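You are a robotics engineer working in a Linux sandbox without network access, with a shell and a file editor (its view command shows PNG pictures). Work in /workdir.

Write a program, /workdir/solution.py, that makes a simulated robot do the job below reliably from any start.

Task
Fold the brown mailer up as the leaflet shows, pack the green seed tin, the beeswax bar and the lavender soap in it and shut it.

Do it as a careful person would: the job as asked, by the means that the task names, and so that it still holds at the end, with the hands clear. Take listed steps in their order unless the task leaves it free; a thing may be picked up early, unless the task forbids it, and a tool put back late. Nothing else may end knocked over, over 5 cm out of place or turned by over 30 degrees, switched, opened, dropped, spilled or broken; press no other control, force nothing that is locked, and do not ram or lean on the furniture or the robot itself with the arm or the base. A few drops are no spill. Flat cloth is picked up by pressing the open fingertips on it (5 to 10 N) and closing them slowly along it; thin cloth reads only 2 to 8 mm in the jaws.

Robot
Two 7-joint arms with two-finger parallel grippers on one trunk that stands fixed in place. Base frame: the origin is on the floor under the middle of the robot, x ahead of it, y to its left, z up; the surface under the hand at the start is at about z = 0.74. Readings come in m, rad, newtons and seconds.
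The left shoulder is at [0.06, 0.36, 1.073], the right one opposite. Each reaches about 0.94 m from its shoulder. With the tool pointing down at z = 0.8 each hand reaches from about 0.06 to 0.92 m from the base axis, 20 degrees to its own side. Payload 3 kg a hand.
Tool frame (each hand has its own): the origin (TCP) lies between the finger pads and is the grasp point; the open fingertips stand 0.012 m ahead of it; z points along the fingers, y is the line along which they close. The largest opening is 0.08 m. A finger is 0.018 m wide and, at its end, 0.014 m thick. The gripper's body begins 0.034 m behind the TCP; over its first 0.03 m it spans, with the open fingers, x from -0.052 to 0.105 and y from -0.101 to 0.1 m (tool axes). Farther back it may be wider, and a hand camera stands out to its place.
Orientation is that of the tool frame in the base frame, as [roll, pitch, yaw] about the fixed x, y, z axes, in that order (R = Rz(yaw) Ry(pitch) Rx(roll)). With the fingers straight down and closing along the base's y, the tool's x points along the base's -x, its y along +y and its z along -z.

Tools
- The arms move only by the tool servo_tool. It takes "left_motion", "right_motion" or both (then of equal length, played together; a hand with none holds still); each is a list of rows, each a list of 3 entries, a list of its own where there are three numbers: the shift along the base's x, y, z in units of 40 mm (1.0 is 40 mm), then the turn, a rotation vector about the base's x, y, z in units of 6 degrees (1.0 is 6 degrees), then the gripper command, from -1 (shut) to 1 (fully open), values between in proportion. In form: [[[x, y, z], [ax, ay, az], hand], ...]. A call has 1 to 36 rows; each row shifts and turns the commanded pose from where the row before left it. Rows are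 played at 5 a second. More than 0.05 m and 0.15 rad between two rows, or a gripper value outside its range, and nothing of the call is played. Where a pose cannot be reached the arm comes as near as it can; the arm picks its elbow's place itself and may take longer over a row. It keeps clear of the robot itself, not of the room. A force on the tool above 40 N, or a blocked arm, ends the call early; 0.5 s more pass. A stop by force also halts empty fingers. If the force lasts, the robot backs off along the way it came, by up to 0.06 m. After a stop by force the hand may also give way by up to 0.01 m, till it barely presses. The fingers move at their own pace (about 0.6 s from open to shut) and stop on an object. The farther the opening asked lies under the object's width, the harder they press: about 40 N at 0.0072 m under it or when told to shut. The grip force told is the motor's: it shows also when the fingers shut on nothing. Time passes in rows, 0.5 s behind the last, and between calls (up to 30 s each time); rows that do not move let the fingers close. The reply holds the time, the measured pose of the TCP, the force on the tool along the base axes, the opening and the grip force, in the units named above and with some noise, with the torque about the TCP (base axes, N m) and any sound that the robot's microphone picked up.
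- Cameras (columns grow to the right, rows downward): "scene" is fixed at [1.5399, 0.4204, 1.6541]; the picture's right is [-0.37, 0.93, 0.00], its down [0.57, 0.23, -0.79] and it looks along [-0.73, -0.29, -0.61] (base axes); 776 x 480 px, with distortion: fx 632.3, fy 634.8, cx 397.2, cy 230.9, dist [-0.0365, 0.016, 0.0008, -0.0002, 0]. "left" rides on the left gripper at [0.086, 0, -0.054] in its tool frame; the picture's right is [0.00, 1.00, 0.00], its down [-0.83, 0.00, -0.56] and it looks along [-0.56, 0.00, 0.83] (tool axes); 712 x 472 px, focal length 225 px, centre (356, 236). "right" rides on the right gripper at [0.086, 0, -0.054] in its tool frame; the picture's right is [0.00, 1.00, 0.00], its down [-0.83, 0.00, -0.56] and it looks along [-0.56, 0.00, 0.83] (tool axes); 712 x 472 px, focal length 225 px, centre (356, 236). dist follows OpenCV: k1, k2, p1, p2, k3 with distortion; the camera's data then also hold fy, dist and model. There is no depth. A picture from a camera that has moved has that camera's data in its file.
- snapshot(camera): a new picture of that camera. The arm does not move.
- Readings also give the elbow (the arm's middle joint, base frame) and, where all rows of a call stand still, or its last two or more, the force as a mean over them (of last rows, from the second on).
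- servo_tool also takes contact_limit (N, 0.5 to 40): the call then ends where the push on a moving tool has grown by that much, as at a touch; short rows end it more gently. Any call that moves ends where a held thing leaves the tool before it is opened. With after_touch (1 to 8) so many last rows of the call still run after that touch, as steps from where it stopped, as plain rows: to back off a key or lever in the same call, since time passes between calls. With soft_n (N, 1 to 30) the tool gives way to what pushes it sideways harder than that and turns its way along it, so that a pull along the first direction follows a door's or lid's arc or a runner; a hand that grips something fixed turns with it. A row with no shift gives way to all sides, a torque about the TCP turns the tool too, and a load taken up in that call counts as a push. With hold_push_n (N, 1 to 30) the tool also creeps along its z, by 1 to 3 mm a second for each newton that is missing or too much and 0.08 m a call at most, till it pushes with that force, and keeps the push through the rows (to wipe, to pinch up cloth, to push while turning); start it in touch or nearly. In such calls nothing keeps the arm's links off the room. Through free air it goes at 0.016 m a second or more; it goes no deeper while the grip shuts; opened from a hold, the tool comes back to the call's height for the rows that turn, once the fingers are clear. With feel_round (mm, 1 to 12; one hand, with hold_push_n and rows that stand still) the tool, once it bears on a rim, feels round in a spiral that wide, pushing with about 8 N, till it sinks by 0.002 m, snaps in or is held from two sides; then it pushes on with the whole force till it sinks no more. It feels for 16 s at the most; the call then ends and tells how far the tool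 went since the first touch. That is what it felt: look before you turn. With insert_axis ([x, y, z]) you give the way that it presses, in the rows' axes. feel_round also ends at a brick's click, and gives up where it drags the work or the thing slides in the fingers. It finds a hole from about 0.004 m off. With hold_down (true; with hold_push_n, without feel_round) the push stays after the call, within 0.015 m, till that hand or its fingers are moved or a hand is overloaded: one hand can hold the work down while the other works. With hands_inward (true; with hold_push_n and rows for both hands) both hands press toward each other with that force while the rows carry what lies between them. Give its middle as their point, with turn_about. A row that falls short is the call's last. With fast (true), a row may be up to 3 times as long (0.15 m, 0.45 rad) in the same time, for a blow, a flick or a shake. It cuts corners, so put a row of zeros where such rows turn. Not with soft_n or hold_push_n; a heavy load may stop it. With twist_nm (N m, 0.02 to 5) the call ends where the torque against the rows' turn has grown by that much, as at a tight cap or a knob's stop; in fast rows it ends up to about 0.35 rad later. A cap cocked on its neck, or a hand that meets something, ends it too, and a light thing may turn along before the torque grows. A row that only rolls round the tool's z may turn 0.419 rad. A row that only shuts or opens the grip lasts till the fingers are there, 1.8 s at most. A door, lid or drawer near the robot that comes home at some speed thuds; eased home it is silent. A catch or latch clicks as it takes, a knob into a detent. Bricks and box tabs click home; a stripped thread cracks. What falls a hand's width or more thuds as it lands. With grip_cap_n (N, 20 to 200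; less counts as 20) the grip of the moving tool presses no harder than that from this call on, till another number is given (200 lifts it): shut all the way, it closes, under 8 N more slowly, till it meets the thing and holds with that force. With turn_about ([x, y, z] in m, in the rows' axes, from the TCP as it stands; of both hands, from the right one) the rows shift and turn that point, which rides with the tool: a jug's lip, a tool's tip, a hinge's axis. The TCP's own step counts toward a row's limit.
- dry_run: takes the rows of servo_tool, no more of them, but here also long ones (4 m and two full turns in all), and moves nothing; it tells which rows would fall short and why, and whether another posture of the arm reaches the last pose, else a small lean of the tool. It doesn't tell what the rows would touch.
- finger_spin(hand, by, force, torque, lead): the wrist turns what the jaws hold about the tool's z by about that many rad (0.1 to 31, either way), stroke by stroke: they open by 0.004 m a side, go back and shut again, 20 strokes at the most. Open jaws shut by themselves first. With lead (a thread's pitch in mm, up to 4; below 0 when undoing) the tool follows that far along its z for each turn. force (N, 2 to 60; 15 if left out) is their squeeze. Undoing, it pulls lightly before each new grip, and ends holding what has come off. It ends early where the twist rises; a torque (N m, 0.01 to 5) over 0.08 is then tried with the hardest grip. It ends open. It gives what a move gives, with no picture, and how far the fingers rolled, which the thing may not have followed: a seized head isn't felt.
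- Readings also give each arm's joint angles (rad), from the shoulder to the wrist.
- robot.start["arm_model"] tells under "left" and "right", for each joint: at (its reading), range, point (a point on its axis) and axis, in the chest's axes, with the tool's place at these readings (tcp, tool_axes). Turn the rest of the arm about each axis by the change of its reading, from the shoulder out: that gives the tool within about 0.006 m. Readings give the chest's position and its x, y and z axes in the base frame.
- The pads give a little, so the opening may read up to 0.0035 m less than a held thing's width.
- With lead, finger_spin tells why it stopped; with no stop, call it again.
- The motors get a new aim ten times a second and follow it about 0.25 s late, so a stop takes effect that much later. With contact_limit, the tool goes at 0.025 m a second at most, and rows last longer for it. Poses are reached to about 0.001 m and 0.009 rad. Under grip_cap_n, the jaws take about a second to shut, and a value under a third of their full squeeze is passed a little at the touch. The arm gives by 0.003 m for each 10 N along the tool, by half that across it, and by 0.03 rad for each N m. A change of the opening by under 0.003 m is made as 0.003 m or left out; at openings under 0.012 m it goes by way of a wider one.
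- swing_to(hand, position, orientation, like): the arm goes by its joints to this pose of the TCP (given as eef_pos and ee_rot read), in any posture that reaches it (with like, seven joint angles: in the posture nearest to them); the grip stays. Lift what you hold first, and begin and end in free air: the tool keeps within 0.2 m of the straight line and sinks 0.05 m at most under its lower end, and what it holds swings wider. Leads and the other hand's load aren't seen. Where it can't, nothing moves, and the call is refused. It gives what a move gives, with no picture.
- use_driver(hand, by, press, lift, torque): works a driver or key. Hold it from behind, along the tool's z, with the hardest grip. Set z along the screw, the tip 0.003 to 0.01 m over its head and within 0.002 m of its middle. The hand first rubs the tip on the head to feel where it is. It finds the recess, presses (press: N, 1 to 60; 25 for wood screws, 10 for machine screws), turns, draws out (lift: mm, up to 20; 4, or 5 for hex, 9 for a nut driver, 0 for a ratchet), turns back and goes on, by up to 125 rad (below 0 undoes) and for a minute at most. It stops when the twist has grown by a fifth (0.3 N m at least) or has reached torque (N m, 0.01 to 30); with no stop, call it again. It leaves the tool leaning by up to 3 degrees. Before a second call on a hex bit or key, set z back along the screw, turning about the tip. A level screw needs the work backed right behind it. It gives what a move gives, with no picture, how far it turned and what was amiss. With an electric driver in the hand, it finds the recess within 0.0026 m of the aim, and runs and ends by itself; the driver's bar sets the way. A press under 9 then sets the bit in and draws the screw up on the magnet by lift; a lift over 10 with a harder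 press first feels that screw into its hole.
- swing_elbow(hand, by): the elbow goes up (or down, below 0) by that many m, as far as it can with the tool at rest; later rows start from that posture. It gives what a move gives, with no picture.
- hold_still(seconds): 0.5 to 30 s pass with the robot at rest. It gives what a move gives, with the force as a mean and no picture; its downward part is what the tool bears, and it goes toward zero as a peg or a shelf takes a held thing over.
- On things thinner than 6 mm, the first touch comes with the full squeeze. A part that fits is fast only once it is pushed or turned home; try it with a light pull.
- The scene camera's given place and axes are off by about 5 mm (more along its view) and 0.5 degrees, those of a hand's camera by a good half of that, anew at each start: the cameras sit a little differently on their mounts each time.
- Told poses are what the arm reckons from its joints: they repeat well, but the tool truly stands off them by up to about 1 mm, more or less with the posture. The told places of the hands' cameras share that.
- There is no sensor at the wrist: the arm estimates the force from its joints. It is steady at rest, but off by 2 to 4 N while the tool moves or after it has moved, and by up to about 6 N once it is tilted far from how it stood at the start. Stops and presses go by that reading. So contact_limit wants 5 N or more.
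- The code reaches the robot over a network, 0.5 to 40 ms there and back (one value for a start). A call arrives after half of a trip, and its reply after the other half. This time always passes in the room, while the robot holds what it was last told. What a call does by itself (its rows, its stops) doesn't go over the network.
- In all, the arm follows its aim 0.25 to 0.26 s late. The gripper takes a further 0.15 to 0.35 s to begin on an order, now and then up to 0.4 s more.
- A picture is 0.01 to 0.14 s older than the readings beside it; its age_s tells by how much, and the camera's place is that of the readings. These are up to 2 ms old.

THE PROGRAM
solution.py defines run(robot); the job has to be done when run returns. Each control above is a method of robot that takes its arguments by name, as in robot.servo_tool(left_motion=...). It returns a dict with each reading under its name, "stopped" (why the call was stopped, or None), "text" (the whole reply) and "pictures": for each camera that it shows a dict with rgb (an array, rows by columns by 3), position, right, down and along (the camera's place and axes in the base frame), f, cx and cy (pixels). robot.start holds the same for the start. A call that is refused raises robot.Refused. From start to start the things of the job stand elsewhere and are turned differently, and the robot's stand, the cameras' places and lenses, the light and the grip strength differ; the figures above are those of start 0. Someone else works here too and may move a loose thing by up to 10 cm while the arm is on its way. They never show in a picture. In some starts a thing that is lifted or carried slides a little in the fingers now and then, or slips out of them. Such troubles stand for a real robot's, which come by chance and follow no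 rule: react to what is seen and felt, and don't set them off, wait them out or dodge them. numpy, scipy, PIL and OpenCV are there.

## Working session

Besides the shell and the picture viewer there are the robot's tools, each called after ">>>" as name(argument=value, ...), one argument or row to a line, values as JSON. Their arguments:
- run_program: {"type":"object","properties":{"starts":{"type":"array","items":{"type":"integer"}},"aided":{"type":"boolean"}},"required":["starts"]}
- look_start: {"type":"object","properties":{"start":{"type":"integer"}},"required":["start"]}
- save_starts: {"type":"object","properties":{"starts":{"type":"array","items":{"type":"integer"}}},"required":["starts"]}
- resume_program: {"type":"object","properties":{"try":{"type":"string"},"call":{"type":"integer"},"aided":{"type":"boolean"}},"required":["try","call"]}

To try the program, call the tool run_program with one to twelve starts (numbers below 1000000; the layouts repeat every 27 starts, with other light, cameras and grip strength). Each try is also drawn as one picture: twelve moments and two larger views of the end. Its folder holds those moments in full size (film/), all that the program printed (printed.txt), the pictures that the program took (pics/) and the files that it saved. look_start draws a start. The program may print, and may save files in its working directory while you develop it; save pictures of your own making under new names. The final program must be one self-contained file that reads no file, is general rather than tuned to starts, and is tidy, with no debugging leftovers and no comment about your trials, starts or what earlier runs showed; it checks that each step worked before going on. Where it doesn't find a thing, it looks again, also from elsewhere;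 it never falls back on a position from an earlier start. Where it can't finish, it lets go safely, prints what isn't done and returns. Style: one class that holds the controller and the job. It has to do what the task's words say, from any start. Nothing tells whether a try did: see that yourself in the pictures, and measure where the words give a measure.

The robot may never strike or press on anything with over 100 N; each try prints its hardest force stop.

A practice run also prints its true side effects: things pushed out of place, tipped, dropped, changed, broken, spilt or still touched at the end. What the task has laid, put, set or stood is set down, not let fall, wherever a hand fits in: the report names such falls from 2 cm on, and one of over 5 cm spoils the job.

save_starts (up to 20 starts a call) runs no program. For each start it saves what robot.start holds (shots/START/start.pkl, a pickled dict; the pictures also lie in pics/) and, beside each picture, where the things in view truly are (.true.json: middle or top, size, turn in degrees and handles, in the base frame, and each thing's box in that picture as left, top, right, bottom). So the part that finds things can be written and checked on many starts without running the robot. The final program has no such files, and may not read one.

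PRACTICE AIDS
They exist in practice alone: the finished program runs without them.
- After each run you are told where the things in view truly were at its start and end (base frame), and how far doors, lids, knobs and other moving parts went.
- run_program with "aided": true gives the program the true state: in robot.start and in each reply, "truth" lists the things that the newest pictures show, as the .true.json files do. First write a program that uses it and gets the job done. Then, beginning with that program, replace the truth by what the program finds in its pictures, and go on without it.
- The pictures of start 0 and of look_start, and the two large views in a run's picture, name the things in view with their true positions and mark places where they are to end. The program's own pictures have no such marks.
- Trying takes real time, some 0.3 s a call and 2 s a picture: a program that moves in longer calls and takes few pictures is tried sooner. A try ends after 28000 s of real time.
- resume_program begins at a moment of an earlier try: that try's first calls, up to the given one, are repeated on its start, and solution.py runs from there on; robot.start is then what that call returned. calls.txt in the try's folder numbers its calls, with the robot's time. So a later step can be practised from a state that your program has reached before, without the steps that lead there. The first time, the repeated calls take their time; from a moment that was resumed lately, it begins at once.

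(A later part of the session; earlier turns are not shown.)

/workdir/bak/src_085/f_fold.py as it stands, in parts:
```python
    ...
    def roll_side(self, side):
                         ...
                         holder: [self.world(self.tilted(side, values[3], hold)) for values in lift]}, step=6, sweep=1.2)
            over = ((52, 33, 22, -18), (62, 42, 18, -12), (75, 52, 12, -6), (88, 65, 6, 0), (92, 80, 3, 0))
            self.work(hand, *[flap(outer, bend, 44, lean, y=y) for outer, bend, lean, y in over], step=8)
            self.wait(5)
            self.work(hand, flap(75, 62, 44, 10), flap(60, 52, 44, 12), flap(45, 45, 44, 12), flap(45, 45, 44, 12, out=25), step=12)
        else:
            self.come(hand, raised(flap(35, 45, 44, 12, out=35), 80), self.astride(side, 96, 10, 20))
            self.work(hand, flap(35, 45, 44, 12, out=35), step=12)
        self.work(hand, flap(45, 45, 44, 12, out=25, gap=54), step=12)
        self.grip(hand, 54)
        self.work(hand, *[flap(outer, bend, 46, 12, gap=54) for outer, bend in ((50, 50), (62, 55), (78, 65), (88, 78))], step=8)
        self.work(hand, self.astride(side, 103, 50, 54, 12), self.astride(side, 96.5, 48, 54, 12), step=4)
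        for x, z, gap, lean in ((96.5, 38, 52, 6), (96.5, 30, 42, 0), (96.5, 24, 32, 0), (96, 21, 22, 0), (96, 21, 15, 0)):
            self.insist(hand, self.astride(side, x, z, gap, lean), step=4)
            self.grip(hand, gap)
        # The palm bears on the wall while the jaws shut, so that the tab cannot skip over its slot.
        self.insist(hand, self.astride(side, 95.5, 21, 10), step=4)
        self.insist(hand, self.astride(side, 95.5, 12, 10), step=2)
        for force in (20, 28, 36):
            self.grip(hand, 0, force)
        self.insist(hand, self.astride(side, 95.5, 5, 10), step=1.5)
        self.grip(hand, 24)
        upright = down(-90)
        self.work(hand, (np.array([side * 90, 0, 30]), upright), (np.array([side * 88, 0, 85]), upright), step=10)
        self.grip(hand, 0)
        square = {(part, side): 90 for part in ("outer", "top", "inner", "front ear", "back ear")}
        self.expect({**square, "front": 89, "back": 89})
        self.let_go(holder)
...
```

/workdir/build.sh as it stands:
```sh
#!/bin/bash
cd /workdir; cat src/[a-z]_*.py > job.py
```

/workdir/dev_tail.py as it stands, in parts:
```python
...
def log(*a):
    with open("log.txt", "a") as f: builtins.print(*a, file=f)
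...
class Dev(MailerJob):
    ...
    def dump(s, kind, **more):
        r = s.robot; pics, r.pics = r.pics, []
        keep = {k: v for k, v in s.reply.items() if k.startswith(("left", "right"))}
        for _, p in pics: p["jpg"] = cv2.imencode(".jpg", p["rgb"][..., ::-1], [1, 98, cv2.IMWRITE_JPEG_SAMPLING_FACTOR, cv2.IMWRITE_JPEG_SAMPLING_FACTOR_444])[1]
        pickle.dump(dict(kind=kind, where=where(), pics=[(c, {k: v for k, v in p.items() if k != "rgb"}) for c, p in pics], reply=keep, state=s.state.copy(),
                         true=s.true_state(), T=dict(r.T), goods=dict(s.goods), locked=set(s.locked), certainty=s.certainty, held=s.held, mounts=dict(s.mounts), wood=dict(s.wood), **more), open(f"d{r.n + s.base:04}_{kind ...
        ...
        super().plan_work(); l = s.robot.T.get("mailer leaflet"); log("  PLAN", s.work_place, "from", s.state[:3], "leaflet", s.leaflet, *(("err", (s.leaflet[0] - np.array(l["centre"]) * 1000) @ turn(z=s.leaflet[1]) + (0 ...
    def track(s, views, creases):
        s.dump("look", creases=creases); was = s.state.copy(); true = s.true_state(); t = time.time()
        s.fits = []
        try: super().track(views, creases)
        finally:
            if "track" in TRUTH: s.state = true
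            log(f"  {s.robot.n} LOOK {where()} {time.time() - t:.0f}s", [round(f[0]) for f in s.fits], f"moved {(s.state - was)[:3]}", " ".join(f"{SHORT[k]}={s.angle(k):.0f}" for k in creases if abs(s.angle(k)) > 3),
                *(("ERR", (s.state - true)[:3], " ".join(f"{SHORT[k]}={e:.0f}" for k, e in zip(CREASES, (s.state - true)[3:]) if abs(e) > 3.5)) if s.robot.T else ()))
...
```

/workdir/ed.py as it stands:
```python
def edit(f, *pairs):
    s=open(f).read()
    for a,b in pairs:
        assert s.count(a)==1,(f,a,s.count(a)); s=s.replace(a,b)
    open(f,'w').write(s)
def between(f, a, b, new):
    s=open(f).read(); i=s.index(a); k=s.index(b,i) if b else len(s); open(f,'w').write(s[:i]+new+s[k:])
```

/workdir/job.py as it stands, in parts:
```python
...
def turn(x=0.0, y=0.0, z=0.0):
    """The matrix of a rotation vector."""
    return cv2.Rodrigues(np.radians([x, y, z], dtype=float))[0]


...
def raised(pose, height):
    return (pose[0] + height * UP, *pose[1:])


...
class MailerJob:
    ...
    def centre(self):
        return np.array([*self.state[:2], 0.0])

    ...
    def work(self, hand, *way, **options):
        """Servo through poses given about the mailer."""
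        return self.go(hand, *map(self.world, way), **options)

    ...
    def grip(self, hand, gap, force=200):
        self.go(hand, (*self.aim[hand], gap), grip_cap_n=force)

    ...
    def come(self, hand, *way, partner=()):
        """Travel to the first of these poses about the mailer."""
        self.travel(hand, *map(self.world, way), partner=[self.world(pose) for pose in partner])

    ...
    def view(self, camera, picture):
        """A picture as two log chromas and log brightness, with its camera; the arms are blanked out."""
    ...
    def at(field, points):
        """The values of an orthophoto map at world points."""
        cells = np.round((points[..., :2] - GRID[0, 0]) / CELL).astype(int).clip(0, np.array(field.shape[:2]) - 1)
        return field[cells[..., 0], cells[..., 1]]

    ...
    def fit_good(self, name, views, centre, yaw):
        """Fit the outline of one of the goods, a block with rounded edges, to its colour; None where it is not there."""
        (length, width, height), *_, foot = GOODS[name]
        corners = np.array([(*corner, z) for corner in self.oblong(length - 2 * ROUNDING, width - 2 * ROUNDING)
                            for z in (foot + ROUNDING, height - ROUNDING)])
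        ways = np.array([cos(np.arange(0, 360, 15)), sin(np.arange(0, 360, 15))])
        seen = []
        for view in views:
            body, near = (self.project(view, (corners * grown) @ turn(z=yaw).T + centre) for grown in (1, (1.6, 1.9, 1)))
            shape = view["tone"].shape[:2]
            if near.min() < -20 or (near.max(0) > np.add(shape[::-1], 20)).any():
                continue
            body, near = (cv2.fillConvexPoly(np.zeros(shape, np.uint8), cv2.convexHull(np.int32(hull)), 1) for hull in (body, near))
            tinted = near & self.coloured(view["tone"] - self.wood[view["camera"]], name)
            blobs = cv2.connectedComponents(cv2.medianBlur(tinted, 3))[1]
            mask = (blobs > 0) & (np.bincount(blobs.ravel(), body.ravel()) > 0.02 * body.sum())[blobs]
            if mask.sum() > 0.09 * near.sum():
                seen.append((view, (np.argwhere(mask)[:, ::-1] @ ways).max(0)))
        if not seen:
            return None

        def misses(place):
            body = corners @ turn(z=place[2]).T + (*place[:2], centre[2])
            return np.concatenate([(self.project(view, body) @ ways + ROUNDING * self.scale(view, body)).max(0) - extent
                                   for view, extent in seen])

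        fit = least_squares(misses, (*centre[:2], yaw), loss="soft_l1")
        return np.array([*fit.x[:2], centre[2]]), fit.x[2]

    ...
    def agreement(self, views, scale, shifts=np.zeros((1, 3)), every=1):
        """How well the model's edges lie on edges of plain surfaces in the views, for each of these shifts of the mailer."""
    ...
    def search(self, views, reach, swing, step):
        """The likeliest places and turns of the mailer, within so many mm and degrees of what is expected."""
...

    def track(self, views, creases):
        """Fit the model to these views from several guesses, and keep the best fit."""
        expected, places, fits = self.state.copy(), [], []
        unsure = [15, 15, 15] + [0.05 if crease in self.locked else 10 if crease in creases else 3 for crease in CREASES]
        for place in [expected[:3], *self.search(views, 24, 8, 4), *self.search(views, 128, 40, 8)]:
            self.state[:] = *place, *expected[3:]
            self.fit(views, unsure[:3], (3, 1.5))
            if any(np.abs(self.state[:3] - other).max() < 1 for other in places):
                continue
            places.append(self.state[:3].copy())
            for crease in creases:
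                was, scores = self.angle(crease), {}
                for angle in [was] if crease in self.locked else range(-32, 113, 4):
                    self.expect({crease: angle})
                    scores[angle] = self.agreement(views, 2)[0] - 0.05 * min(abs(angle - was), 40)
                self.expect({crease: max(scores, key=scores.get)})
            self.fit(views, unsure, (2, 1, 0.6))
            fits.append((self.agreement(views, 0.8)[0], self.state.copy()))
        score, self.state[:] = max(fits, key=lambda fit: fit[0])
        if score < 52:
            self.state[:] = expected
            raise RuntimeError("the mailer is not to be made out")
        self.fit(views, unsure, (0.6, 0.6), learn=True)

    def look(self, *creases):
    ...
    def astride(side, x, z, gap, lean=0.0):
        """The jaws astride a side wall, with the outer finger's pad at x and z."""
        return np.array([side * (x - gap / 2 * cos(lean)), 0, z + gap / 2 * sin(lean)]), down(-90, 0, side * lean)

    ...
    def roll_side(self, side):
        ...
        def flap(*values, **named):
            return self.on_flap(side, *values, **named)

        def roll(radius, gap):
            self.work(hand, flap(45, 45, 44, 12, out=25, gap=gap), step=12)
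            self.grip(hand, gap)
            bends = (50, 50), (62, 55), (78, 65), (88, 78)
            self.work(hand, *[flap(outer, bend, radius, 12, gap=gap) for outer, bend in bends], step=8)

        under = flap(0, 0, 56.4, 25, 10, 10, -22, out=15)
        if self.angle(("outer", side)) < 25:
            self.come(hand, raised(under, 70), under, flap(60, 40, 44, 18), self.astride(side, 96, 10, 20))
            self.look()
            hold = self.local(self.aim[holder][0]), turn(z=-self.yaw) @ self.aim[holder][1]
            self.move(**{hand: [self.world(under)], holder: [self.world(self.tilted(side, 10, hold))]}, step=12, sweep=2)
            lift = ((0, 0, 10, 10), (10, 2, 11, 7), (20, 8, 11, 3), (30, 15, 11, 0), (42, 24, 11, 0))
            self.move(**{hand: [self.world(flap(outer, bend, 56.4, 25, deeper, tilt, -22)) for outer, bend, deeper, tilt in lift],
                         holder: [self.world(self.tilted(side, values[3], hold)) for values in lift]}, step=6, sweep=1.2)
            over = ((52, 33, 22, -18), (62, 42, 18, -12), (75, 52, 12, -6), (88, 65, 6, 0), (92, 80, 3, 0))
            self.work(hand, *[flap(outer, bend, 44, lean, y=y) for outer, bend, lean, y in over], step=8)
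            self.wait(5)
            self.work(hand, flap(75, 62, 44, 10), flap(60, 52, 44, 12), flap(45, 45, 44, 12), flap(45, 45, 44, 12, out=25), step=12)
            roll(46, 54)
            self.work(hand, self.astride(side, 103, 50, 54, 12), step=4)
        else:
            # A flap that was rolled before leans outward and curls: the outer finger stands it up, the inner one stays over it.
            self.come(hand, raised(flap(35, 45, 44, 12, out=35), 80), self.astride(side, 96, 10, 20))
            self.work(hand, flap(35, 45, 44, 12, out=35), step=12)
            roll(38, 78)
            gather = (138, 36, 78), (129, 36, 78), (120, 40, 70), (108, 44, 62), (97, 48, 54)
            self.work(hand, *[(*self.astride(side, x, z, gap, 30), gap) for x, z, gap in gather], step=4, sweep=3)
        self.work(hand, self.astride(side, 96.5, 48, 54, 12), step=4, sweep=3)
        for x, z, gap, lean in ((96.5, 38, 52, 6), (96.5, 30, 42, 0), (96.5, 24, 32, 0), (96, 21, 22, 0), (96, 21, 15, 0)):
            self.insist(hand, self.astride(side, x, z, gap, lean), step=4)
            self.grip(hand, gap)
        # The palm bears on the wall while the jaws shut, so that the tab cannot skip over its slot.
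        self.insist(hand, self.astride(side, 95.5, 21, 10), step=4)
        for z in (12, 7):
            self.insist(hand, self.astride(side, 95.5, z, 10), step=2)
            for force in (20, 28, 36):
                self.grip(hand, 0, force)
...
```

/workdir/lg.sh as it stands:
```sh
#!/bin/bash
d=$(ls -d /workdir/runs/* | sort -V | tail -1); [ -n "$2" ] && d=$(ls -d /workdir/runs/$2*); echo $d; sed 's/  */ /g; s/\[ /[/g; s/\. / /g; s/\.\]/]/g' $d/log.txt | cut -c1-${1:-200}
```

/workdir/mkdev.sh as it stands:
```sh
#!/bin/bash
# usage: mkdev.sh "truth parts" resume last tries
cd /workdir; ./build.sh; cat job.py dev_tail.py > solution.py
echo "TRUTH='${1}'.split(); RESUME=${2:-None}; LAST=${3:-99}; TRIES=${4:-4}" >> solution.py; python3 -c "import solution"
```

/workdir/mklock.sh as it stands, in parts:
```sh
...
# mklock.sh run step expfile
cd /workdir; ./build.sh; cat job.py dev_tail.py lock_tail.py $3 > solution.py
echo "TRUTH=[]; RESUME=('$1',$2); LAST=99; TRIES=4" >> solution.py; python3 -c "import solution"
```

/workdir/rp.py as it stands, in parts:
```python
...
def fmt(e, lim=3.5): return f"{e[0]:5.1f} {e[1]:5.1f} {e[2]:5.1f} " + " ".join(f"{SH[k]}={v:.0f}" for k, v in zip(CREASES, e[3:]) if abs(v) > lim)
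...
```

```bash
cd /workdir && for s in 52 55; do ./lg.sh 250 091_start$s | awk '/step 8/{p=1} p' | awk '/tripped/{q=1} q' | grep -v "recover.*grip\|LOOK" | cut -c1-230 | head -62; done
```

```text
TROUBLE RuntimeError('tripped at gap 22') grip:2005<roll_side:1670
-- locking the left wall: fw=85 bw=87 lid=-22 rfe=96 rbe=98 lfe=89 lbe=89 low=89 lwt=95 liw=67 x=540 y=312 yaw=-99 tinX=328 tinY=48 barX=251 barY=33 soapX=290 soapY=-48 leafletX=602 leafletY=-114 est [541 312 -99.7 85.3 87.7 -23.2
 378 663s recover:1851<recover:2007<tried:1871 l [-84.1 0.5 21.3] e[0.1 -0.1 0.1] F[-2.5 0.2 4.5] g22.7 | r [55.8 -55.7 39.5] e[0.1 -0 0.4] F[-3.3 1.3 -1.5] g2.9 
 379 665s wait:455<recover:1852<recover:2007 l [-84.2 0.5 21.4] e[0 0 0.2] F[-3.4 0.2 4.6] g22.7 | r [55.7 -55.9 39.7] e[0 -0.1 0.6] F[-2.2 1.2 -1.8] g2.9 
 380 666s grip:452<grip:2002<let_go:478 l [-83.8 0.8 21.3] e[0.5 0.3 0.1] F[-2.3 -1 3.8] g38.9 lwt=94 liw=57 
 381 668s let_go:479<recover:1859<recover:2007 l [-84.1 1.1 101.5] e[0.4 0.2 0.3] F[-1.8 -2.1 2.3] g38.6 low=52 lwt=56 liw=35 
 382 670s grip:452<grip:2002<let_go:480 l [-83.9 1.2 101.7] e[0.6 0.2 0.5] F[-1.8 -2.1 2.5] g0.0 
 383 671s grip:452<grip:2002<let_go:478 r [55.8 -55.6 39.8] e[0.2 0.1 0.7] F[-1.1 1.9 0.6] g18.9 
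 384 673s let_go:479<recover:1859<recover:2007 r [96.5 -61 108.3] e[0.8 0.5 0.2] F[-1.1 1.9 -1.3] g18.9 
 385 675s grip:452<grip:2002<let_go:480 r [96.6 -61.1 108.2] e[0.8 0.4 0.1] F[-2 1.9 -0.3] g0.0 
 386 677s rise:449<recover:1863<recover:2007 l [-84 1.5 230.6] e[0.6 0.5 -0.6] F[-1.1 -1.1 1 ] g0.0 
 387 679s rise:449<recover:1863<recover:2007 r [96.6 -60.8 237.8] e[0.9 0.7 -0.3] F[-1 1.5 -1.3] g0.0 
 388 680s travel:528<park:563<review:936 r [207.4 -25 315.5] e F[-2.8 -0.4 0.8] g0.0 
 389 683s travel:528<park:563<review:936 l [-187.3 -92.9 314.2] e F[-1.6 -1.9 1.1] g0.0 
 393 689s travel:528<take_hold:1270<roll_side:1632 r [73.9 -59.8 103 ] e F[-3.9 0.6 -0.2] g0.0 
 394 690s travel:535<take_hold:1270<roll_side:1632 r [73.3 -59.8 103.3] e[-0.2 0 0.2] F[-1.3 -0.2 0.5] g36.0 
 398 692s take_hold:1272<roll_side:1632<tried:1871 r [73.1 -58.6 68.7] e[-0.4 -0.1 0.6] F[-1.5 1.9 -1.2] g36.0 
 399 694s take_hold:1273<roll_side:1632<tried:1871 r [55.2 -55.3 37.9] e[-0.8 0.3 -0.1] F[-2.6 1.5 0.3] g36.0 
 400 695s grip:452<grip:2002<take_hold:1275 r [55.1 -55.4 38.1] e[-0.9 0.2 0.1] F[-2.5 2 -0.3] g2.9 
 401 698s travel:528<roll_side:1662<tried:1871 l [-200.4 0.1 160.4] e F[-2.1 -1.6 1.2] g0.0 
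 402 700s roll_side:1663<tried:1871 l [-199.9 0.1 81.9] e[0.5 0.1 0.7] F[-2.7 -3.9 1.5] g0.0 
 403 701s roll_side:1664<tried:1871 l [-214 0.1 83.1] e[-0.7 0.1 0.8] F[-0.6 -0.5 1.8] g78.1 
 404 702s grip:452<grip:2002<roll_side:1664 l [-214 0.2 83.2] e[-0.7 0.2 0.9] F[-0.6 -0.5 1.9] g78.1 
 405 706s roll_side:1664<tried:1871 l [-104.4 0.2 66.4] e[0.2 0.2 1.4] F[-1.8 -1.3 2.7] g78.1 low=62 lwt=64 liw=38 
 406 709s roll_side:1666<tried:1871 l [-76 0.2 63.3] e[-2.4 0.2 1.8] F[-7.2 -0 0.3] g59.8 bw=85 low=77 lwt=-36 liw=112 y=310 
 407 711s roll_side:1667<tried:1871 l [-71.4 0.4 56.2] e[-1.3 0.4 2.6] F[-3.7 -1.8 4.9] g59.5 low=82 lwt=-10 liw=99 [o81.8 t-10.3 i99.1 x45.16 z74.66] 
 408 713s insist:1699<roll_side:1669<tried:1871 l [-71.6 0.4 43.6] e[-0.9 0.4 2.8] F[-3.9 -2.7 4.6] g57.4 liw=115 [o81.7 t-11.4 i115.1 x44.86 z60.08] 
 409 714s grip:452<grip:2002<roll_side:1670 l [-71.7 0.4 43.4] e[-1.1 0.4 2.6] F[-4.2 -3.9 4.6] g56.1 lwt=-23 liw=126 [o82.1 t-23.1 i126.5 x45.70 z59.46] 
 410 715s insist:1699<roll_side:1669<tried:1871 l [-75.6 0.5 33.9] e[-0.1 0.5 3.9] F[-3.5 -3.6 7.4] g54.3 low=79 lwt=-7 liw=125 [o79.3 t-6.9 i125.0 x49.47 z48.20] 
 411 716s grip:452<grip:2002<roll_side:1670 l [-75.5 0.5 34 ] e[-0 0.5 4 ] F[-2.8 -3.4 7.4] g53.2 lwt=-17 liw=134 [o80.0 t-17.1 i134.2 x49.74 z48.18] 
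 412 717s insist:1699<roll_side:1669<tried:1871 l [-76.5 0.5 33 ] e[4 0.5 9 ] F[8.2 -6.1 20.6] g53.3 lfe=88 lwt=-9 liw=128 [o79.0 t-9.0 i128.1 x50.27 z47.40] 
 413 718s grip:452<grip:2002<roll_side:1670 l [-76.5 0.6 32.7] e[4 0.6 8.7] F[8.1 -5.9 20 ] g53.3 [o79.1 t-8.8 i128.1 x50.23 z47.15] 
 414 719s insist:1699<roll_side:1669<tried:1871 l [-78.2 1.5 30.5] e[6.8 1.5 9.5] F[14.9 -6.4 19.9] g53.1 lwt=-5 liw=125 y=313 [o78.9 t-5.1 i125.2 x50.23 z46.68] 
 415 720s grip:452<grip:2002<roll_side:1670 l [-78.2 1.5 30.2] e[6.8 1.5 9.2] F[14.8 -6.6 19.3] g52.9 [o79.1 t-4.9 i125.2 x50.12 z46.36] 
 416 720s insist:1699<roll_side:1669<tried:1871 l [-80 1.1 29.3] e[8.5 1.1 8.3] F[18.5 -7 19 ] g52.9 lwt=-4 y=315 [o79.1 t-3.5 i124.1 x50.06 z46.12] 
 417 721s grip:452<grip:2002<roll_side:1670 l [-80.1 1.1 29.1] e[8.4 1.1 8.1] F[18.1 -7.2 18.6] g52.8 [o79.2 t-3.3 i124.1 x50.03 z45.87] 
 418 722s insist:1699<roll_side:1672<tried:1871 l [-81 1 29] e[9.5 1 8 ] F[22.4 -8.5 18.7] g52.8 lbe=88 liw=123 [o79.2 t-2.3 i123.3 x49.99 z45.72] 
 419 723s insist:1699<roll_side:1674<tried:1871 l [-79.6 1.1 28.3] e[10.9 1.1 16.3] F[-1 -2.4 1.5] g51.9 lwt=-11 liw=131 x=542 [o80.6 t-11.3 i131.2 x49.57 z45.42] STOP stopped in row 5 (left hand): the force on the tool passed its
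TROUBLE RuntimeError('stopped in row 5 (left hand): the force on the tool passed its limit at 47 N (the readings are from after the stop); the commanded pose is now the measured one') move:424<go:435<work:439<insist:1699<roll_side
-- locking the left wall: fw=85 bw=86 lid=-22 rfe=96 rbe=98 lfe=88 lbe=88 low=81 lwt=-11 liw=131 x=542 y=316 yaw=-100 tinX=328 tinY=48 barX=251 barY=33 soapX=290 soapY=-48 leafletX=602 leafletY=-114 est [540.7 312.5 -99.6 84.5 86.
 420 724s recover:1851<recover:2007<tried:1871 l [-79.5 1.4 28.1] e[0.1 0.3 -0.2] F[-0.5 -3.8 5.5] g51.8 | r [50.3 -54.4 37.8] e[0 0 0] F[-2.6 3 -1.4] g2.9 
 421 725s wait:455<recover:1852<recover:2007 l [-79.6 1.5 28.1] e[0 0.4 -0.2] F[0.3 -3.5 4.8] g51.7 | r [50.2 -54.3 37.9] e[-0.1 0.1 0.1] F[-3.2 2.8 -1.4] g2.9 lwt=-13 liw=133 
 422 727s grip:452<grip:2002<let_go:478 l [-79.6 1.4 28.1] e[0.1 0.3 -0.2] F[-2.6 -0.9 0.7] g67.8 low=71 lwt=5 liw=94 
 423 729s let_go:479<recover:1859<recover:2007 l [-81.7 1.5 107.8] e[-0.6 0.6 -0.5] F[-1.2 -1.3 2.9] g67.6 low=52 liw=77 
 424 732s grip:452<grip:2002<let_go:480 l [-81.7 1.4 107.8] e[-0.6 0.5 -0.5] F[-1.1 -1.1 2.9] g0.0 
 425 733s grip:452<grip:2002<let_go:478 r [50.3 -54.4 37.8] e[0 -0.1 0 ] F[-1.5 -0.6 0.2] g18.9 
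 426 735s let_go:479<recover:1859<recover:2007 r [90 -60.8 106.3] e[-0.2 -0 -0.5] F[-2.4 2.1 1.1] g18.9 
 427 736s grip:452<grip:2002<let_go:480 r [90 -60.8 106.3] e[-0.2 -0 -0.5] F[-2 1.7 0.6] g0.0 
 428 738s rise:449<recover:1863<recover:2007 l [-81.8 1.4 237.1] e[-0.7 0.5 -1.2] F[-0.1 -1.6 0.8] g0.0 
 429 740s rise:449<recover:1863<recover:2007 r [89.8 -60.3 235.9] e[-0.3 0.4 -0.9] F[-2.6 2 -0.5] g0.0 
 430 743s travel:528<park:563<review:936 l [-187 -92.4 315.1] e F[-1.2 -1.2 1.5] g0.0 
 431 745s travel:528<park:563<review:936 r [206.6 -26.2 314.7] e F[-1.5 0.9 0 ] g0.0 
 435 751s travel:528<take_hold:1270<roll_side:1632 r [73.7 -59.1 104 ] e F[-2.5 1.5 -0.6] g0.0 
 436 752s travel:535<take_hold:1270<roll_side:1632 r [73.7 -59.1 102.9] e[0.2 0.3 -0.2] F[-2.5 2.1 0.5] g36.0 
 440 754s take_hold:1272<roll_side:1632<tried:1871 r [73 -59 67.9] e[-0.5 -0.5 -0.3] F[-2.6 1.3 0.3] g36.0 
 441 756s take_hold:1273<roll_side:1632<tried:1871 r [55.9 -55.6 37.6] e[-0.1 0 -0.4] F[-2.7 0.3 0.8] g36.0 
 442 757s grip:452<grip:2002<take_hold:1275 r [56 -55.6 37.5] e[0 0 -0.5] F[-2.9 0.5 0.8] g2.9 
 443 760s travel:528<roll_side:1662<tried:1871 l [-200.7 -0.2 160.9] e F[-2.1 -0.4 0.5] g0.0 
 444 762s roll_side:1663<tried:1871 l [-199.9 -0.2 81.4] e[0.5 -0.2 0.2] F[-3.2 0.5 1.7] g0.0 
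 445 763s roll_side:1664<tried:1871 l [-212.8 0.1 81.9] e[0.5 0.1 -0.4] F[-3 -1.1 -0.2] g78.4 
 446 764s grip:452<grip:2002<roll_side:1664 l [-212.9 0.1 82 ] e[0.4 0.1 -0.3] F[-3.1 -1.1 -0.2] g78.4 
 447 767s roll_side:1664<tried:1871 l [-104.4 0.1 65.2] e[0.1 0.1 0.2] F[-2.7 -1.1 1.7] g78.4 low=66 lwt=14 liw=88 
TROUBLE RuntimeError('tripped at gap 22') grip:2005<roll_side:1670
-- locking the left wall: fw=86 bw=84 lid=-22 rfe=97 rbe=97 lfe=89 lbe=89 low=89 lwt=90 liw=73 x=611 y=70 yaw=-90 tinX=336 tinY=-185 barX=283 barY=-10 soapX=300 soapY=-98 leafletX=632 leafletY=-379 est [611 70.7 -90.2 86.2 84.5 -2
 348 632s recover:1851<recover:2007<tried:1871 l [-84.1 1.7 21.5] e[0.3 0.6 0.3] F[1.4 -0.5 1 ] g21.3 | r [57 -53.9 39.8] e[0 0 0.7] F[5.8 0.2 -0.8] g2.8 
 349 633s wait:455<recover:1852<recover:2007 l [-84 1.6 21.4] e[0.4 0.5 0.2] F[0.9 -0.5 1 ] g21.3 | r [57 -54 39.8] e[0 -0.1 0.7] F[6 0.2 -0.8] g2.8 
 350 634s grip:452<grip:2002<let_go:478 l [-83.6 1.2 21.7] e[0.9 0.2 0.5] F[4.2 -0.8 0.6] g37.5 lwt=89 liw=63 
 351 636s let_go:479<recover:1859<recover:2007 l [-84.4 1.8 101.4] e[-0.2 0.5 0.2] F[0.5 -0.1 -1.1] g37.2 low=52 lwt=54 liw=39 
 352 639s grip:452<grip:2002<let_go:480 l [-84.5 1.7 101.3] e[-0.3 0.3 0.1] F[0.5 -0.3 -0.9] g0.0 
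 353 640s grip:452<grip:2002<let_go:478 r [56.9 -54.9 40 ] e[-0.1 -1 0.9] F[4.7 0.6 -0.2] g18.8 
 354 642s let_go:479<recover:1859<recover:2007 r [97.1 -59 108.9] e[0.3 0 0.6] F[3.9 2 -0.5] g18.8 
 355 643s grip:452<grip:2002<let_go:480 r [97 -59.1 108.9] e[0.2 -0.1 0.6] F[4.4 2.5 1.3] g0.0 
 356 645s rise:449<recover:1863<recover:2007 l [-83.7 1.9 231.2] e[0.5 0.6 0 ] F[0.6 -1.1 -1.6] g0.0 
 357 648s rise:449<recover:1863<recover:2007 r [97.5 -59.5 238.6] e[0.7 -0.5 0.3] F[2.1 0.1 0.2] g0.0 
 358 649s travel:528<park:563<review:936 r [200.7 -90 315.8] e F[5.3 0.2 0 ] g0.0 
 359 652s travel:528<park:563<review:936 l [-199.8 -92.3 315.3] e F[1.4 -1.6 -1.5] g0.0 
 363 658s travel:528<take_hold:1270<roll_side:1632 r [73.4 -60.2 103.5] e F[2.1 1.4 0.4] g0.0 
 364 659s travel:535<take_hold:1270<roll_side:1632 r [73.7 -58.3 103.1] e[0.2 1.1 0 ] F[3.2 0.5 -1.6] g36.1 
 368 661s take_hold:1272<roll_side:1632<tried:1871 r [73.6 -56.6 68.2] e[0.1 0.9 0 ] F[3.3 -1 1.1] g36.1 
 369 663s take_hold:1273<roll_side:1632<tried:1871 r [56.5 -54.3 38.3] e[0.5 0.8 0.3] F[2.4 0.1 0.4] g36.1 
 370 664s grip:452<grip:2002<take_hold:1275 r [56.5 -54.2 38.3] e[0.5 0.9 0.3] F[2.3 0.3 0.4] g2.8 
 371 667s travel:528<roll_side:1662<tried:1871 l [-200.4 0.1 160.8] e F[0 -2.3 0.4] g0.0 
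 372 669s roll_side:1663<tried:1871 l [-200 0.5 81.7] e[0.3 0.5 0.5] F[2.1 -2.6 0.9] g0.0 
 373 670s roll_side:1664<tried:1871 l [-213.5 -0.4 82.7] e[-0.2 -0.4 0.4] F[2 -1.9 0 ] g78.1 
 374 671s grip:452<grip:2002<roll_side:1664 l [-213.5 -0.3 82.8] e[-0.2 -0.3 0.5] F[2.1 -1.9 0 ] g78.1 
 375 674s roll_side:1664<tried:1871 l [-105 -0.8 66.1] e[-0.5 -0.8 1.1] F[0 -2.6 -0.3] g78.1 low=61 lwt=61 liw=42 
 376 678s roll_side:1666<tried:1871 l [-76.8 0.4 62.7] e[-3.2 0.4 1.2] F[-5.4 -2.8 -0.7] g59.6 bw=83 low=77 lwt=-36 liw=111 y=67 
 377 680s roll_side:1667<tried:1871 l [-71 0.3 56.3] e[-1 0.3 2.7] F[-0.6 -2.1 4 ] g59.4 low=82 lwt=-11 liw=99 [o81.5 t-10.8 i99.2 x45.67 z75.27] 
 378 681s insist:1699<roll_side:1669<tried:1871 l [-70.8 0.8 50.2] e[-0.2 0.8 9.4] F[-1.8 -6.5 20.2] g59.4 lwt=-0 liw=98 [o81.9 t-0.5 i97.7 x43.11 z66.63] 
 379 682s grip:452<grip:2002<roll_side:1670 l [-72 0.9 50.2] e[-1.3 0.9 9.4] F[-1.9 -6.2 19.7] g59.1 [o80.7 t0.1 i98.2 x44.39 z66.53] 
 380 684s insist:1699<roll_side:1669<tried:1871 l [-77.9 1 45.9] e[-2.4 1 15.9] F[-6.5 -9.5 32.4] g59.1 low=76 lwt=11 [o76.0 t10.9 i98.5 x48.57 z59.36] 
TROUBLE RuntimeError('the left hand is held back') move:431<go:435<work:439<insist:1699<roll_side:1669
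-- locking the left wall: fw=85 bw=83 lid=-22 rfe=97 rbe=97 lfe=89 lbe=88 low=76 lwt=11 liw=98 x=611 y=68 yaw=-91 tinX=336 tinY=-185 barX=283 barY=-10 soapX=300 soapY=-98 leafletX=632 leafletY=-379 est [610.2 70.1 -90.4 85.3 82.7 
 381 685s recover:1851<recover:2007<tried:1871 l [-77.8 0.5 46.1] e[0.1 -0.5 0.2] F[0.8 -1.1 0.2] g59.1 | r [57.5 -54 38.6] e[-0.1 -0.1 -0.2] F[5.4 0.4 0.1] g2.8 
 382 687s wait:455<recover:1852<recover:2007 l [-78 0.8 46.7] e[-0.1 -0.2 0.8] F[0.5 -0.9 -0.5] g59.1 | r [57.6 -53.6 38.9] e[0.1 0.3 0.1] F[4.5 0.2 0.4] g2.8 
 383 688s grip:452<grip:2002<let_go:478 l [-78.1 0.8 46.8] e[-0.2 -0.2 0.9] F[0.3 -1.1 -0.1] g75.3 low=69 liw=71 
 384 690s let_go:479<recover:1859<recover:2007 l [-77.2 -0.2 127 ] e[-0.6 -0.5 1.1] F[0.1 -0.9 -0.2] g75.0 low=52 lwt=6 liw=57 
 385 694s grip:452<grip:2002<let_go:480 l [-76.9 -0 126.8] e[-0.3 -0.3 0.9] F[1.2 -1.3 0.7] g0.0 
 386 694s grip:452<grip:2002<let_go:478 r [57.8 -53.6 38.8] e[0.2 0.3 0 ] F[4.2 0.6 -0.1] g18.8 
 387 697s let_go:479<recover:1859<recover:2007 r [97.3 -60 108.2] e[-0 0.1 0.3] F[2.5 0.4 -0.8] g18.8 
 388 698s grip:452<grip:2002<let_go:480 r [97.4 -60 108.4] e[0.1 0.1 0.5] F[3 1.1 0.2] g0.0 
 389 700s rise:449<recover:1863<recover:2007 l [-77.5 0.5 255.9] e[-0.9 0.2 0 ] F[1.4 -1.5 -1.8] g0.0 
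 390 702s rise:449<recover:1863<recover:2007 r [97.9 -60 237.9] e[0.6 0.1 -0 ] F[3.3 1.4 1.5] g0.0 
 391 705s travel:528<park:563<review:936 l [-199.2 -91.8 315.1] e F[1.4 -2.4 -1.6] g0.0 
 392 707s travel:528<park:563<review:936 r [200.9 -88.7 315.3] e F[3.6 1.7 -0.9] g0.0 
 396 712s travel:528<take_hold:1270<roll_side:1632 r [73 -59.8 103.4] e F[3.1 -0.3 -2 ] g0.0 
 397 713s travel:535<take_hold:1270<roll_side:1632 r [74 -60.5 102.5] e[0.5 -0.5 -0.6] F[1.4 0.9 0.4] g36.1 
 401 715s take_hold:1272<roll_side:1632<tried:1871 r [73.7 -58.5 68.5] e[0.2 -0.2 0.4] F[4.2 1 1.5] g36.1 
 402 717s take_hold:1273<roll_side:1632<tried:1871 r [56.3 -55.9 38.1] e[0.3 -0.4 0.1] F[4.3 -0.8 2.4] g36.1 
 403 718s grip:452<grip:2002<take_hold:1275 r [56.4 -55.9 38.1] e[0.4 -0.4 0.1] F[4.5 -0.6 2.2] g2.8 
 404 722s travel:528<right_back_wall:1613<roll_side:1634 l [-85.9 33.1 134.1] e F[0.8 -2.2 1.4] g0.0 
 405 723s travel:535<right_back_wall:1613<roll_side:1634 l [-86 33.4 93.7] e[-0 0 -0.2] F[1.3 -0.4 0.7] g28.0 low=41 lwt=12 liw=68 
 406 725s right_back_wall:1614<roll_side:1634<tried:1871 l [-86.3 34 39 ] e[-0.3 0.6 0.1] F[1.1 -1.7 2.3] g28.0 low=-2 lwt=37 liw=107 
 407 727s grip:452<grip:2002<right_back_wall:1615 l [-88.1 34.1 38.7] e[-2.1 0.7 -0.2] F[-1.8 -0.5 0.5] g2.8 lbe=91 low=8 lwt=40 
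 408 729s right_back_wall:1616<roll_side:1634<tried:1871 l [-88 27.1 35 ] e[-2 3 2.2] F[-2.1 3.6 5.4] g2.8 bw=93 low=4 liw=114 x=609 [o3.5 t40.1 i114.0 x101.27 z31.29] 
 409 738s wait:455<right_back_wall:1617<roll_side:1634 l [-88 27 34.7] e[-2 2.9 1.9] F[-2.4 2.9 4.9] g2.8 | r [57.5 -56.5 38 ] e[1.5 -1 0 ] F[6.8 -1.2 1.4] g2.8 
 410 739s grip:452<grip:2002<right_back_wall:1618 l [-86.2 24.4 33.2] e[-0.2 0.3 0.4] F[2.3 -1.5 0.9] g23.8 bw=87 low=-7 lwt=38 
 411 740s right_back_wall:1619<roll_side:1634<tried:1871 l [-85.7 9.2 74.8] e[0.3 0.5 -0.2] F[0.7 -1.6 -1 ] g23.8 low=8 lwt=5 liw=67 [o8.4 t5.2 i67.2 x166.88 z67.27] 
 412 743s travel:525<roll_side:1662<tried:1871 l [-85.7 8.9 434.7] e[0.3 0.2 -0.3] F[0.8 -2.2 -1.4] g23.8 bw=85 
 413 744s travel:528<roll_side:1662<tried:1871 l [-200.7 0 441 ] e F[2.6 -1.9 -1.1] g23.8 
 414 746s travel:535<roll_side:1662<tried:1871 l [-200.4 -0.7 160.7] e[-0 -0.7 -0.5] F[1.8 -1.6 0.1] g0.0 
 415 748s roll_side:1663<tried:1871 l [-200.3 0.1 81.8] e[0.1 0.1 0.6] F[1.5 -2.3 1.2] g0.0 
 416 749s roll_side:1664<tried:1871 l [-213.6 -0.4 82.6] e[-0.3 -0.4 0.3] F[1.3 -4.1 0.1] g78.1 
 417 750s grip:452<grip:2002<roll_side:1664 l [-213.8 0 82.8] e[-0.5 0 0.5] F[1 -4.1 -0.7] g78.1 
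```

```bash
cd /workdir && cat > /tmp/e5.py <<'EOF'
from ed import edit, between
edit("src/c_see.py",
 ('''        fit = least_squares(misses, (*centre[:2], yaw), loss="soft_l1")
''', '''        fits = [least_squares(misses, (*centre[:2], yaw + by), loss="soft_l1") for by in (0, -60, 60)]
        fit = min(fits, key=lambda fit: fit.cost * (1 if fit is fits[0] else 1.5))
'''))
edit("src/d_track.py",
 ('''    def track(self, views, creases):
        """Fit the model to these views from several guesses, and keep the best fit."""
''', '''    def track(self, views, creases, swing=40):
        """Fit the model to these views from several guesses and keep the best fit; where none fits, try every turn."""
'''),
 ('''*self.search(views, 128, 40, 8)]''', '''*self.search(views, 128, swing, 8)]'''),
 ('''        if score < 52:
            self.state[:] = expected
            raise RuntimeError("the mailer is not to be made out")
        self.fit(views, unsure, (0.6, 0.6), learn=True)
''', '''        if score > 52:
            return self.fit(views, unsure, (0.6, 0.6), learn=True)
        self.state[:] = expected
        if swing == 180:
            raise RuntimeError("the mailer is not to be made out")
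        return self.track(views, creases, 180)
'''))
between("src/f_fold.py", '''        def roll(radius, gap):
''', '''        under = flap(0, 0, 56.4''', '')
between("src/f_fold.py", '''            roll(46, 54)
''', '''        self.work(hand, self.astride(side, 96.5, 48, 54, 12), step=4, sweep=3)
''', '''            self.work(hand, flap(45, 45, 44, 12, out=25, gap=54), step=12)
            self.grip(hand, 54)
            bends = (50, 50), (62, 55), (78, 65), (88, 78)
            self.work(hand, *[flap(outer, bend, 46, 12, gap=54) for outer, bend in bends], step=8)
            self.work(hand, self.astride(side, 103, 50, 54, 12), step=4)
        else:
            # A flap that was rolled before leans outward and curls: the outer finger stands it up, the inner one stays over it.
            outside, *gather = (self.astride(side, x, 44, 54, lean) for x, lean in ((205, 45), (150, 45), (98, 45), (97, 30)))
            self.come(hand, (*raised(outside, 60), 54), outside, *gather, self.astride(side, 96, 10, 20))
            self.work(hand, outside, step=12)
            self.work(hand, *gather, step=5, sweep=3)
''')
edit("dev_tail.py",
 ('''    def track(s, views, creases):
''', '''    def track(s, views, creases, swing=40):
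        if swing != 40: log("TROUBLE wide search", [round(f[0]) for f in s.fits]); return super().track(views, creases, swing)
'''))
EOF
PYTHONPATH=.:$PYTHONPATH python3 /tmp/e5.py && ./build.sh && awk 'length>132' job.py; cat > /tmp/tw.py <<'EOF'
from rp import *
j=at('091_start0',137,'look'); t=time.time(); j.track(j.views,()); print(fmt(j.state-j.dump['true']),time.time()-t, j.agreement(j.views,0.8))
j=at('091_start66',22,'good'); u=j.dump; v=[j.view(c,p) for c,p in u['pics'][:1]]; t=time.time(); print(j.fit_good(u['name'],v,*u['was'][u['name']]),u['T'][u['name']]['yaw'],time.time()-t)
EOF
PYTHONPATH=.:$PYTHONPATH python3 /tmp/tw.py; sed -n '/def roll_side/,/def insist/p' job.py | head -50; grep -n "^ *36[0-3] " runs/091_start55/log.txt | cut -c1-150; sed -n 358,366p runs/091_start55/calls.txt | cut -c1-100
```

```text
  1.0   1.1   0.1  3.713106632232666 [319.3]
(array([ 586.3, -117.9,    0. ]), np.float64(14.93629989391081)) 15.0 0.03515005111694336
    def roll_side(self, side):
        """Stand a side flap up, roll it over the ears and press its tab into the slot in the floor."""
        hand = "right" if side > 0 else "left"
        holder, clicks = OTHER[hand], self.clicks
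        self.settle(self.roll_poses(side), FLAPS, -90)
        self.take_hold(holder, partial(self.front_hold, holder), partner=self.roll_poses(side)[hand])
        if self.angle("back") < 82:
            self.right_back_wall(hand)

        def flap(*values, **named):
            return self.on_flap(side, *values, **named)

        under = flap(0, 0, 56.4, 25, 10, 10, -22, out=15)
        if self.angle(("outer", side)) < 25:
            self.come(hand, raised(under, 70), under, flap(60, 40, 44, 18), self.astride(side, 96, 10, 20))
            self.look()
            hold = self.local(self.aim[holder][0]), turn(z=-self.yaw) @ self.aim[holder][1]
            self.move(**{hand: [self.world(under)], holder: [self.world(self.tilted(side, 10, hold))]}, step=12, sweep=2)
            lift = ((0, 0, 10, 10), (10, 2, 11, 7), (20, 8, 11, 3), (30, 15, 11, 0), (42, 24, 11, 0))
            self.move(**{hand: [self.world(flap(outer, bend, 56.4, 25, deeper, tilt, -22)) for outer, bend, deeper, tilt in lift],
                         holder: [self.world(self.tilted(side, values[3], hold)) for values in lift]}, step=6, sweep=1.2)
            over = ((52, 33, 22, -18), (62, 42, 18, -12), (75, 52, 12, -6), (88, 65, 6, 0), (92, 80, 3, 0))
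            self.work(hand, *[flap(outer, bend, 44, lean, y=y) for outer, bend, lean, y in over], step=8)
            self.wait(5)
            self.work(hand, flap(75, 62, 44, 10), flap(60, 52, 44, 12), flap(45, 45, 44, 12), flap(45, 45, 44, 12, out=25), step=12)
            self.work(hand, flap(45, 45, 44, 12, out=25, gap=54), step=12)
            self.grip(hand, 54)
            bends = (50, 50), (62, 55), (78, 65), (88, 78)
            self.work(hand, *[flap(outer, bend, 46, 12, gap=54) for outer, bend in bends], step=8)
            self.work(hand, self.astride(side, 103, 50, 54, 12), step=4)
        else:
            # A flap that was rolled before leans outward and curls: the outer finger stands it up, the inner one stays over it.
            outside, *gather = (self.astride(side, x, 44, 54, lean) for x, lean in ((205, 45), (150, 45), (98, 45), (97, 30)))
            self.come(hand, (*raised(outside, 60), 54), outside, *gather, self.astride(side, 96, 10, 20))
            self.work(hand, outside, step=12)
            self.work(hand, *gather, step=5, sweep=3)
        self.work(hand, self.astride(side, 96.5, 48, 54, 12), step=4, sweep=3)
        for x, z, gap, lean in ((96.5, 38, 52, 6), (96.5, 30, 42, 0), (96.5, 24, 32, 0), (96, 21, 22, 0), (96, 21, 15, 0)):
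            self.insist(hand, self.astride(side, x, z, gap, lean), step=4)
            self.grip(hand, gap)
        # The palm bears on the wall while the jaws shut, so that the tab cannot skip over its slot.
        self.insist(hand, self.astride(side, 95.5, 21, 10), step=4)
        for z in (12, 7):
            self.insist(hand, self.astride(side, 95.5, z, 10), step=2)
            for force in (20, 28, 36):
                self.grip(hand, 0, force)
            self.insist(hand, self.astride(side, 95.5, 5, 10), step=1.5)
            self.grip(hand, 24)
            if self.clicks > clicks:
                break
323:  362 LOOK review:938<recover:1864<recover:2007 3s [310, 222, -63] moved [-0.4 -0.8 -0.3] bw=83 low=50 lwt=86 liw=6 ERR [ 0.2 -0.1 -0.4] lfe=7 lwt
324:  363 658s travel:528<take_hold:1270<roll_side:1632 r [ 73.4 -60.2 103.5] e F[2.1 1.4 0.4] g0.0  
358 649.1 s swing_to
359 652.2 s swing_to
360 652.2 s snapshot
361 652.3 s snapshot
362 652.3 s snapshot
363 658.0 s swing_to
364 659.2 s servo_tool
365 659.2 s snapshot
366 659.2 s snapshot
```

```bash
cd /workdir && ./mkdev.sh "trip" "('091_start55', 8)" 9 6
```

```text
(no output)
```

>>> resume_program(
  try="091_start55",
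  call=362,
  aided=true,
)

```text
start 55: the program ran to its end; ended at 925 s after 186 calls; force stops 0; side effects: none; picture: runs/092_start55/film.png
truly, at the start (base frame, m): brown mailer middle [0.607, -0.03, 0.741], turned 135.0 degrees; green seed tin middle [0.809, 0.01, 0.748], turned -3.0 degrees; brown mailer inside top [0.604, -0.032, 0.743], turned 135.0 degrees; beeswax bar middle [0.854, -0.142, 0.748], turned -111.0 degrees; lavender soap middle [0.304, -0.028, 0.749], turned 96.0 degrees; mailer leaflet middle [0.632, -0.379, 0.873], turned 176.0 degrees; brown mailer right front ear middle [0.583, 0.106, 0.741], turned to -0.0 degrees (shut 90.0, open 0.0); brown mailer right inner wall middle [0.475, 0.102, 0.741], turned to -0.0 degrees (shut 90.0, open 0.0); brown mailer right wall top middle [0.497, 0.08, 0.741], turned to -0.0 degrees (shut 90.0, open 0.0); brown mailer right outer wall middle [0.52, 0.057, 0.741], turned to -0.0 degrees (shut 90.0, open 0.0); brown mailer left lid wing middle [0.567, -0.215, 0.741], turned to 0.0 degrees (shut 90.0, open 0.0); brown mailer left back ear middle [0.631, -0.165, 0.741], turned to 0.0 degrees (shut 90.0, open 0.0); brown mailer lid middle [0.494, -0.142, 0.741], turned to -0.0 degrees (shut 90.0, open 0.0); brown mailer tuck flap middle [0.441, -0.196, 0.741], turned to -0.0 degrees (shut 90.0, open 0.0); brown mailer back wall middle [0.55, -0.087, 0.741], turned to -0.0 degrees (shut 90.0, open 0.0); brown mailer front wall middle [0.664, 0.027, 0.741], turned to 0.0 degrees (shut 90.0, open 0.0)
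truly, at the end (base frame, m): brown mailer middle [0.609, 0.07, 0.741], turned -90.0 degrees; green seed tin middle [0.336, -0.185, 0.748], turned -63.0 degrees; brown mailer inside top [0.613, 0.07, 0.743], turned -90.0 degrees; beeswax bar middle [0.283, -0.01, 0.748], turned -142.0 degrees; lavender soap middle [0.3, -0.098, 0.749], turned 96.0 degrees; brown mailer right lid wing middle [0.68, -0.033, 0.846], turned to -0.4 degrees (shut 90.0, open 0.0); brown mailer left lid wing middle [0.681, 0.173, 0.846], turned to 0.1 degrees (shut 90.0, open 0.0); brown mailer left wall top middle [0.609, 0.161, 0.799], turned to 92.1 degrees (shut 90.0, open 0.0); brown mailer right wall top middle [0.608, -0.02, 0.799], turned to 91.1 degrees (shut 90.0, open 0.0); brown mailer tuck flap middle [0.709, 0.07, 0.915], turned to -0.8 degrees (shut 90.0, open 0.0); brown mailer left outer wall middle [0.609, 0.164, 0.771], turned to 89.5 degrees (shut 90.0, open 0.0); brown mailer right outer wall middle [0.608, -0.023, 0.771], turned to 89.5 degrees (shut 90.0, open 0.0); brown mailer left inner wall middle [0.609, 0.157, 0.771], turned to 87.1 degrees (shut 90.0, open 0.0); brown mailer right inner wall middle [0.608, -0.016, 0.771], turned to 88.2 degrees (shut 90.0, open 0.0); brown mailer lid middle [0.68, 0.07, 0.846], turned to -21.9 degrees (shut 90.0, open 0.0); mailer leaflet middle [0.632, -0.379, 0.873], turned 176.0 degrees
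truly, parts that move: brown mailer right front ear turns from 90 (shut) to 0 (open) degrees: -0 at the start, -21.2 to 162.6 on the way, 89.9 at the end; brown mailer right inner wall turns from 90 (shut) to 0 (open) degrees: -0 at the start, -0 to 106.9 on the way, 88.2 at the end; brown mailer right wall top turns from 90 (shut) to 0 (open) degrees: -0 at the start, -0 to 99 on the way, 91.1 at the end; brown mailer right outer wall turns from 90 (shut) to 0 (open) degrees: -0 at the start, -0 to 90.6 on the way, 89.5 at the end; brown mailer left lid wing turns from 90 (shut) to 0 (open) degrees: 0 at the start, 0 to 0.3 on the way, 0.1 at the end; brown mailer left back ear turns from 90 (shut) to 0 (open) degrees: 0 at the start, -36.7 to 163.7 on the way, 89.4 at the end; brown mailer lid turns from 90 (shut) to 0 (open) degrees: -0 at the start, -48 to 1 on the way, -21.9 at the end; brown mailer tuck flap turns from 90 (shut) to 0 (open) degrees: -0 at the start, -0.8 to 0.1 on the way, -0.8 at the end
locking the left wall: tripped at gap 22
locking the right wall: tripped at gap 15
Not done: folding the right wing, folding the left wing, folding the tuck flap, packing the green seed tin, packing the beeswax bar, packing the lavender soap, shutting the lid
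```

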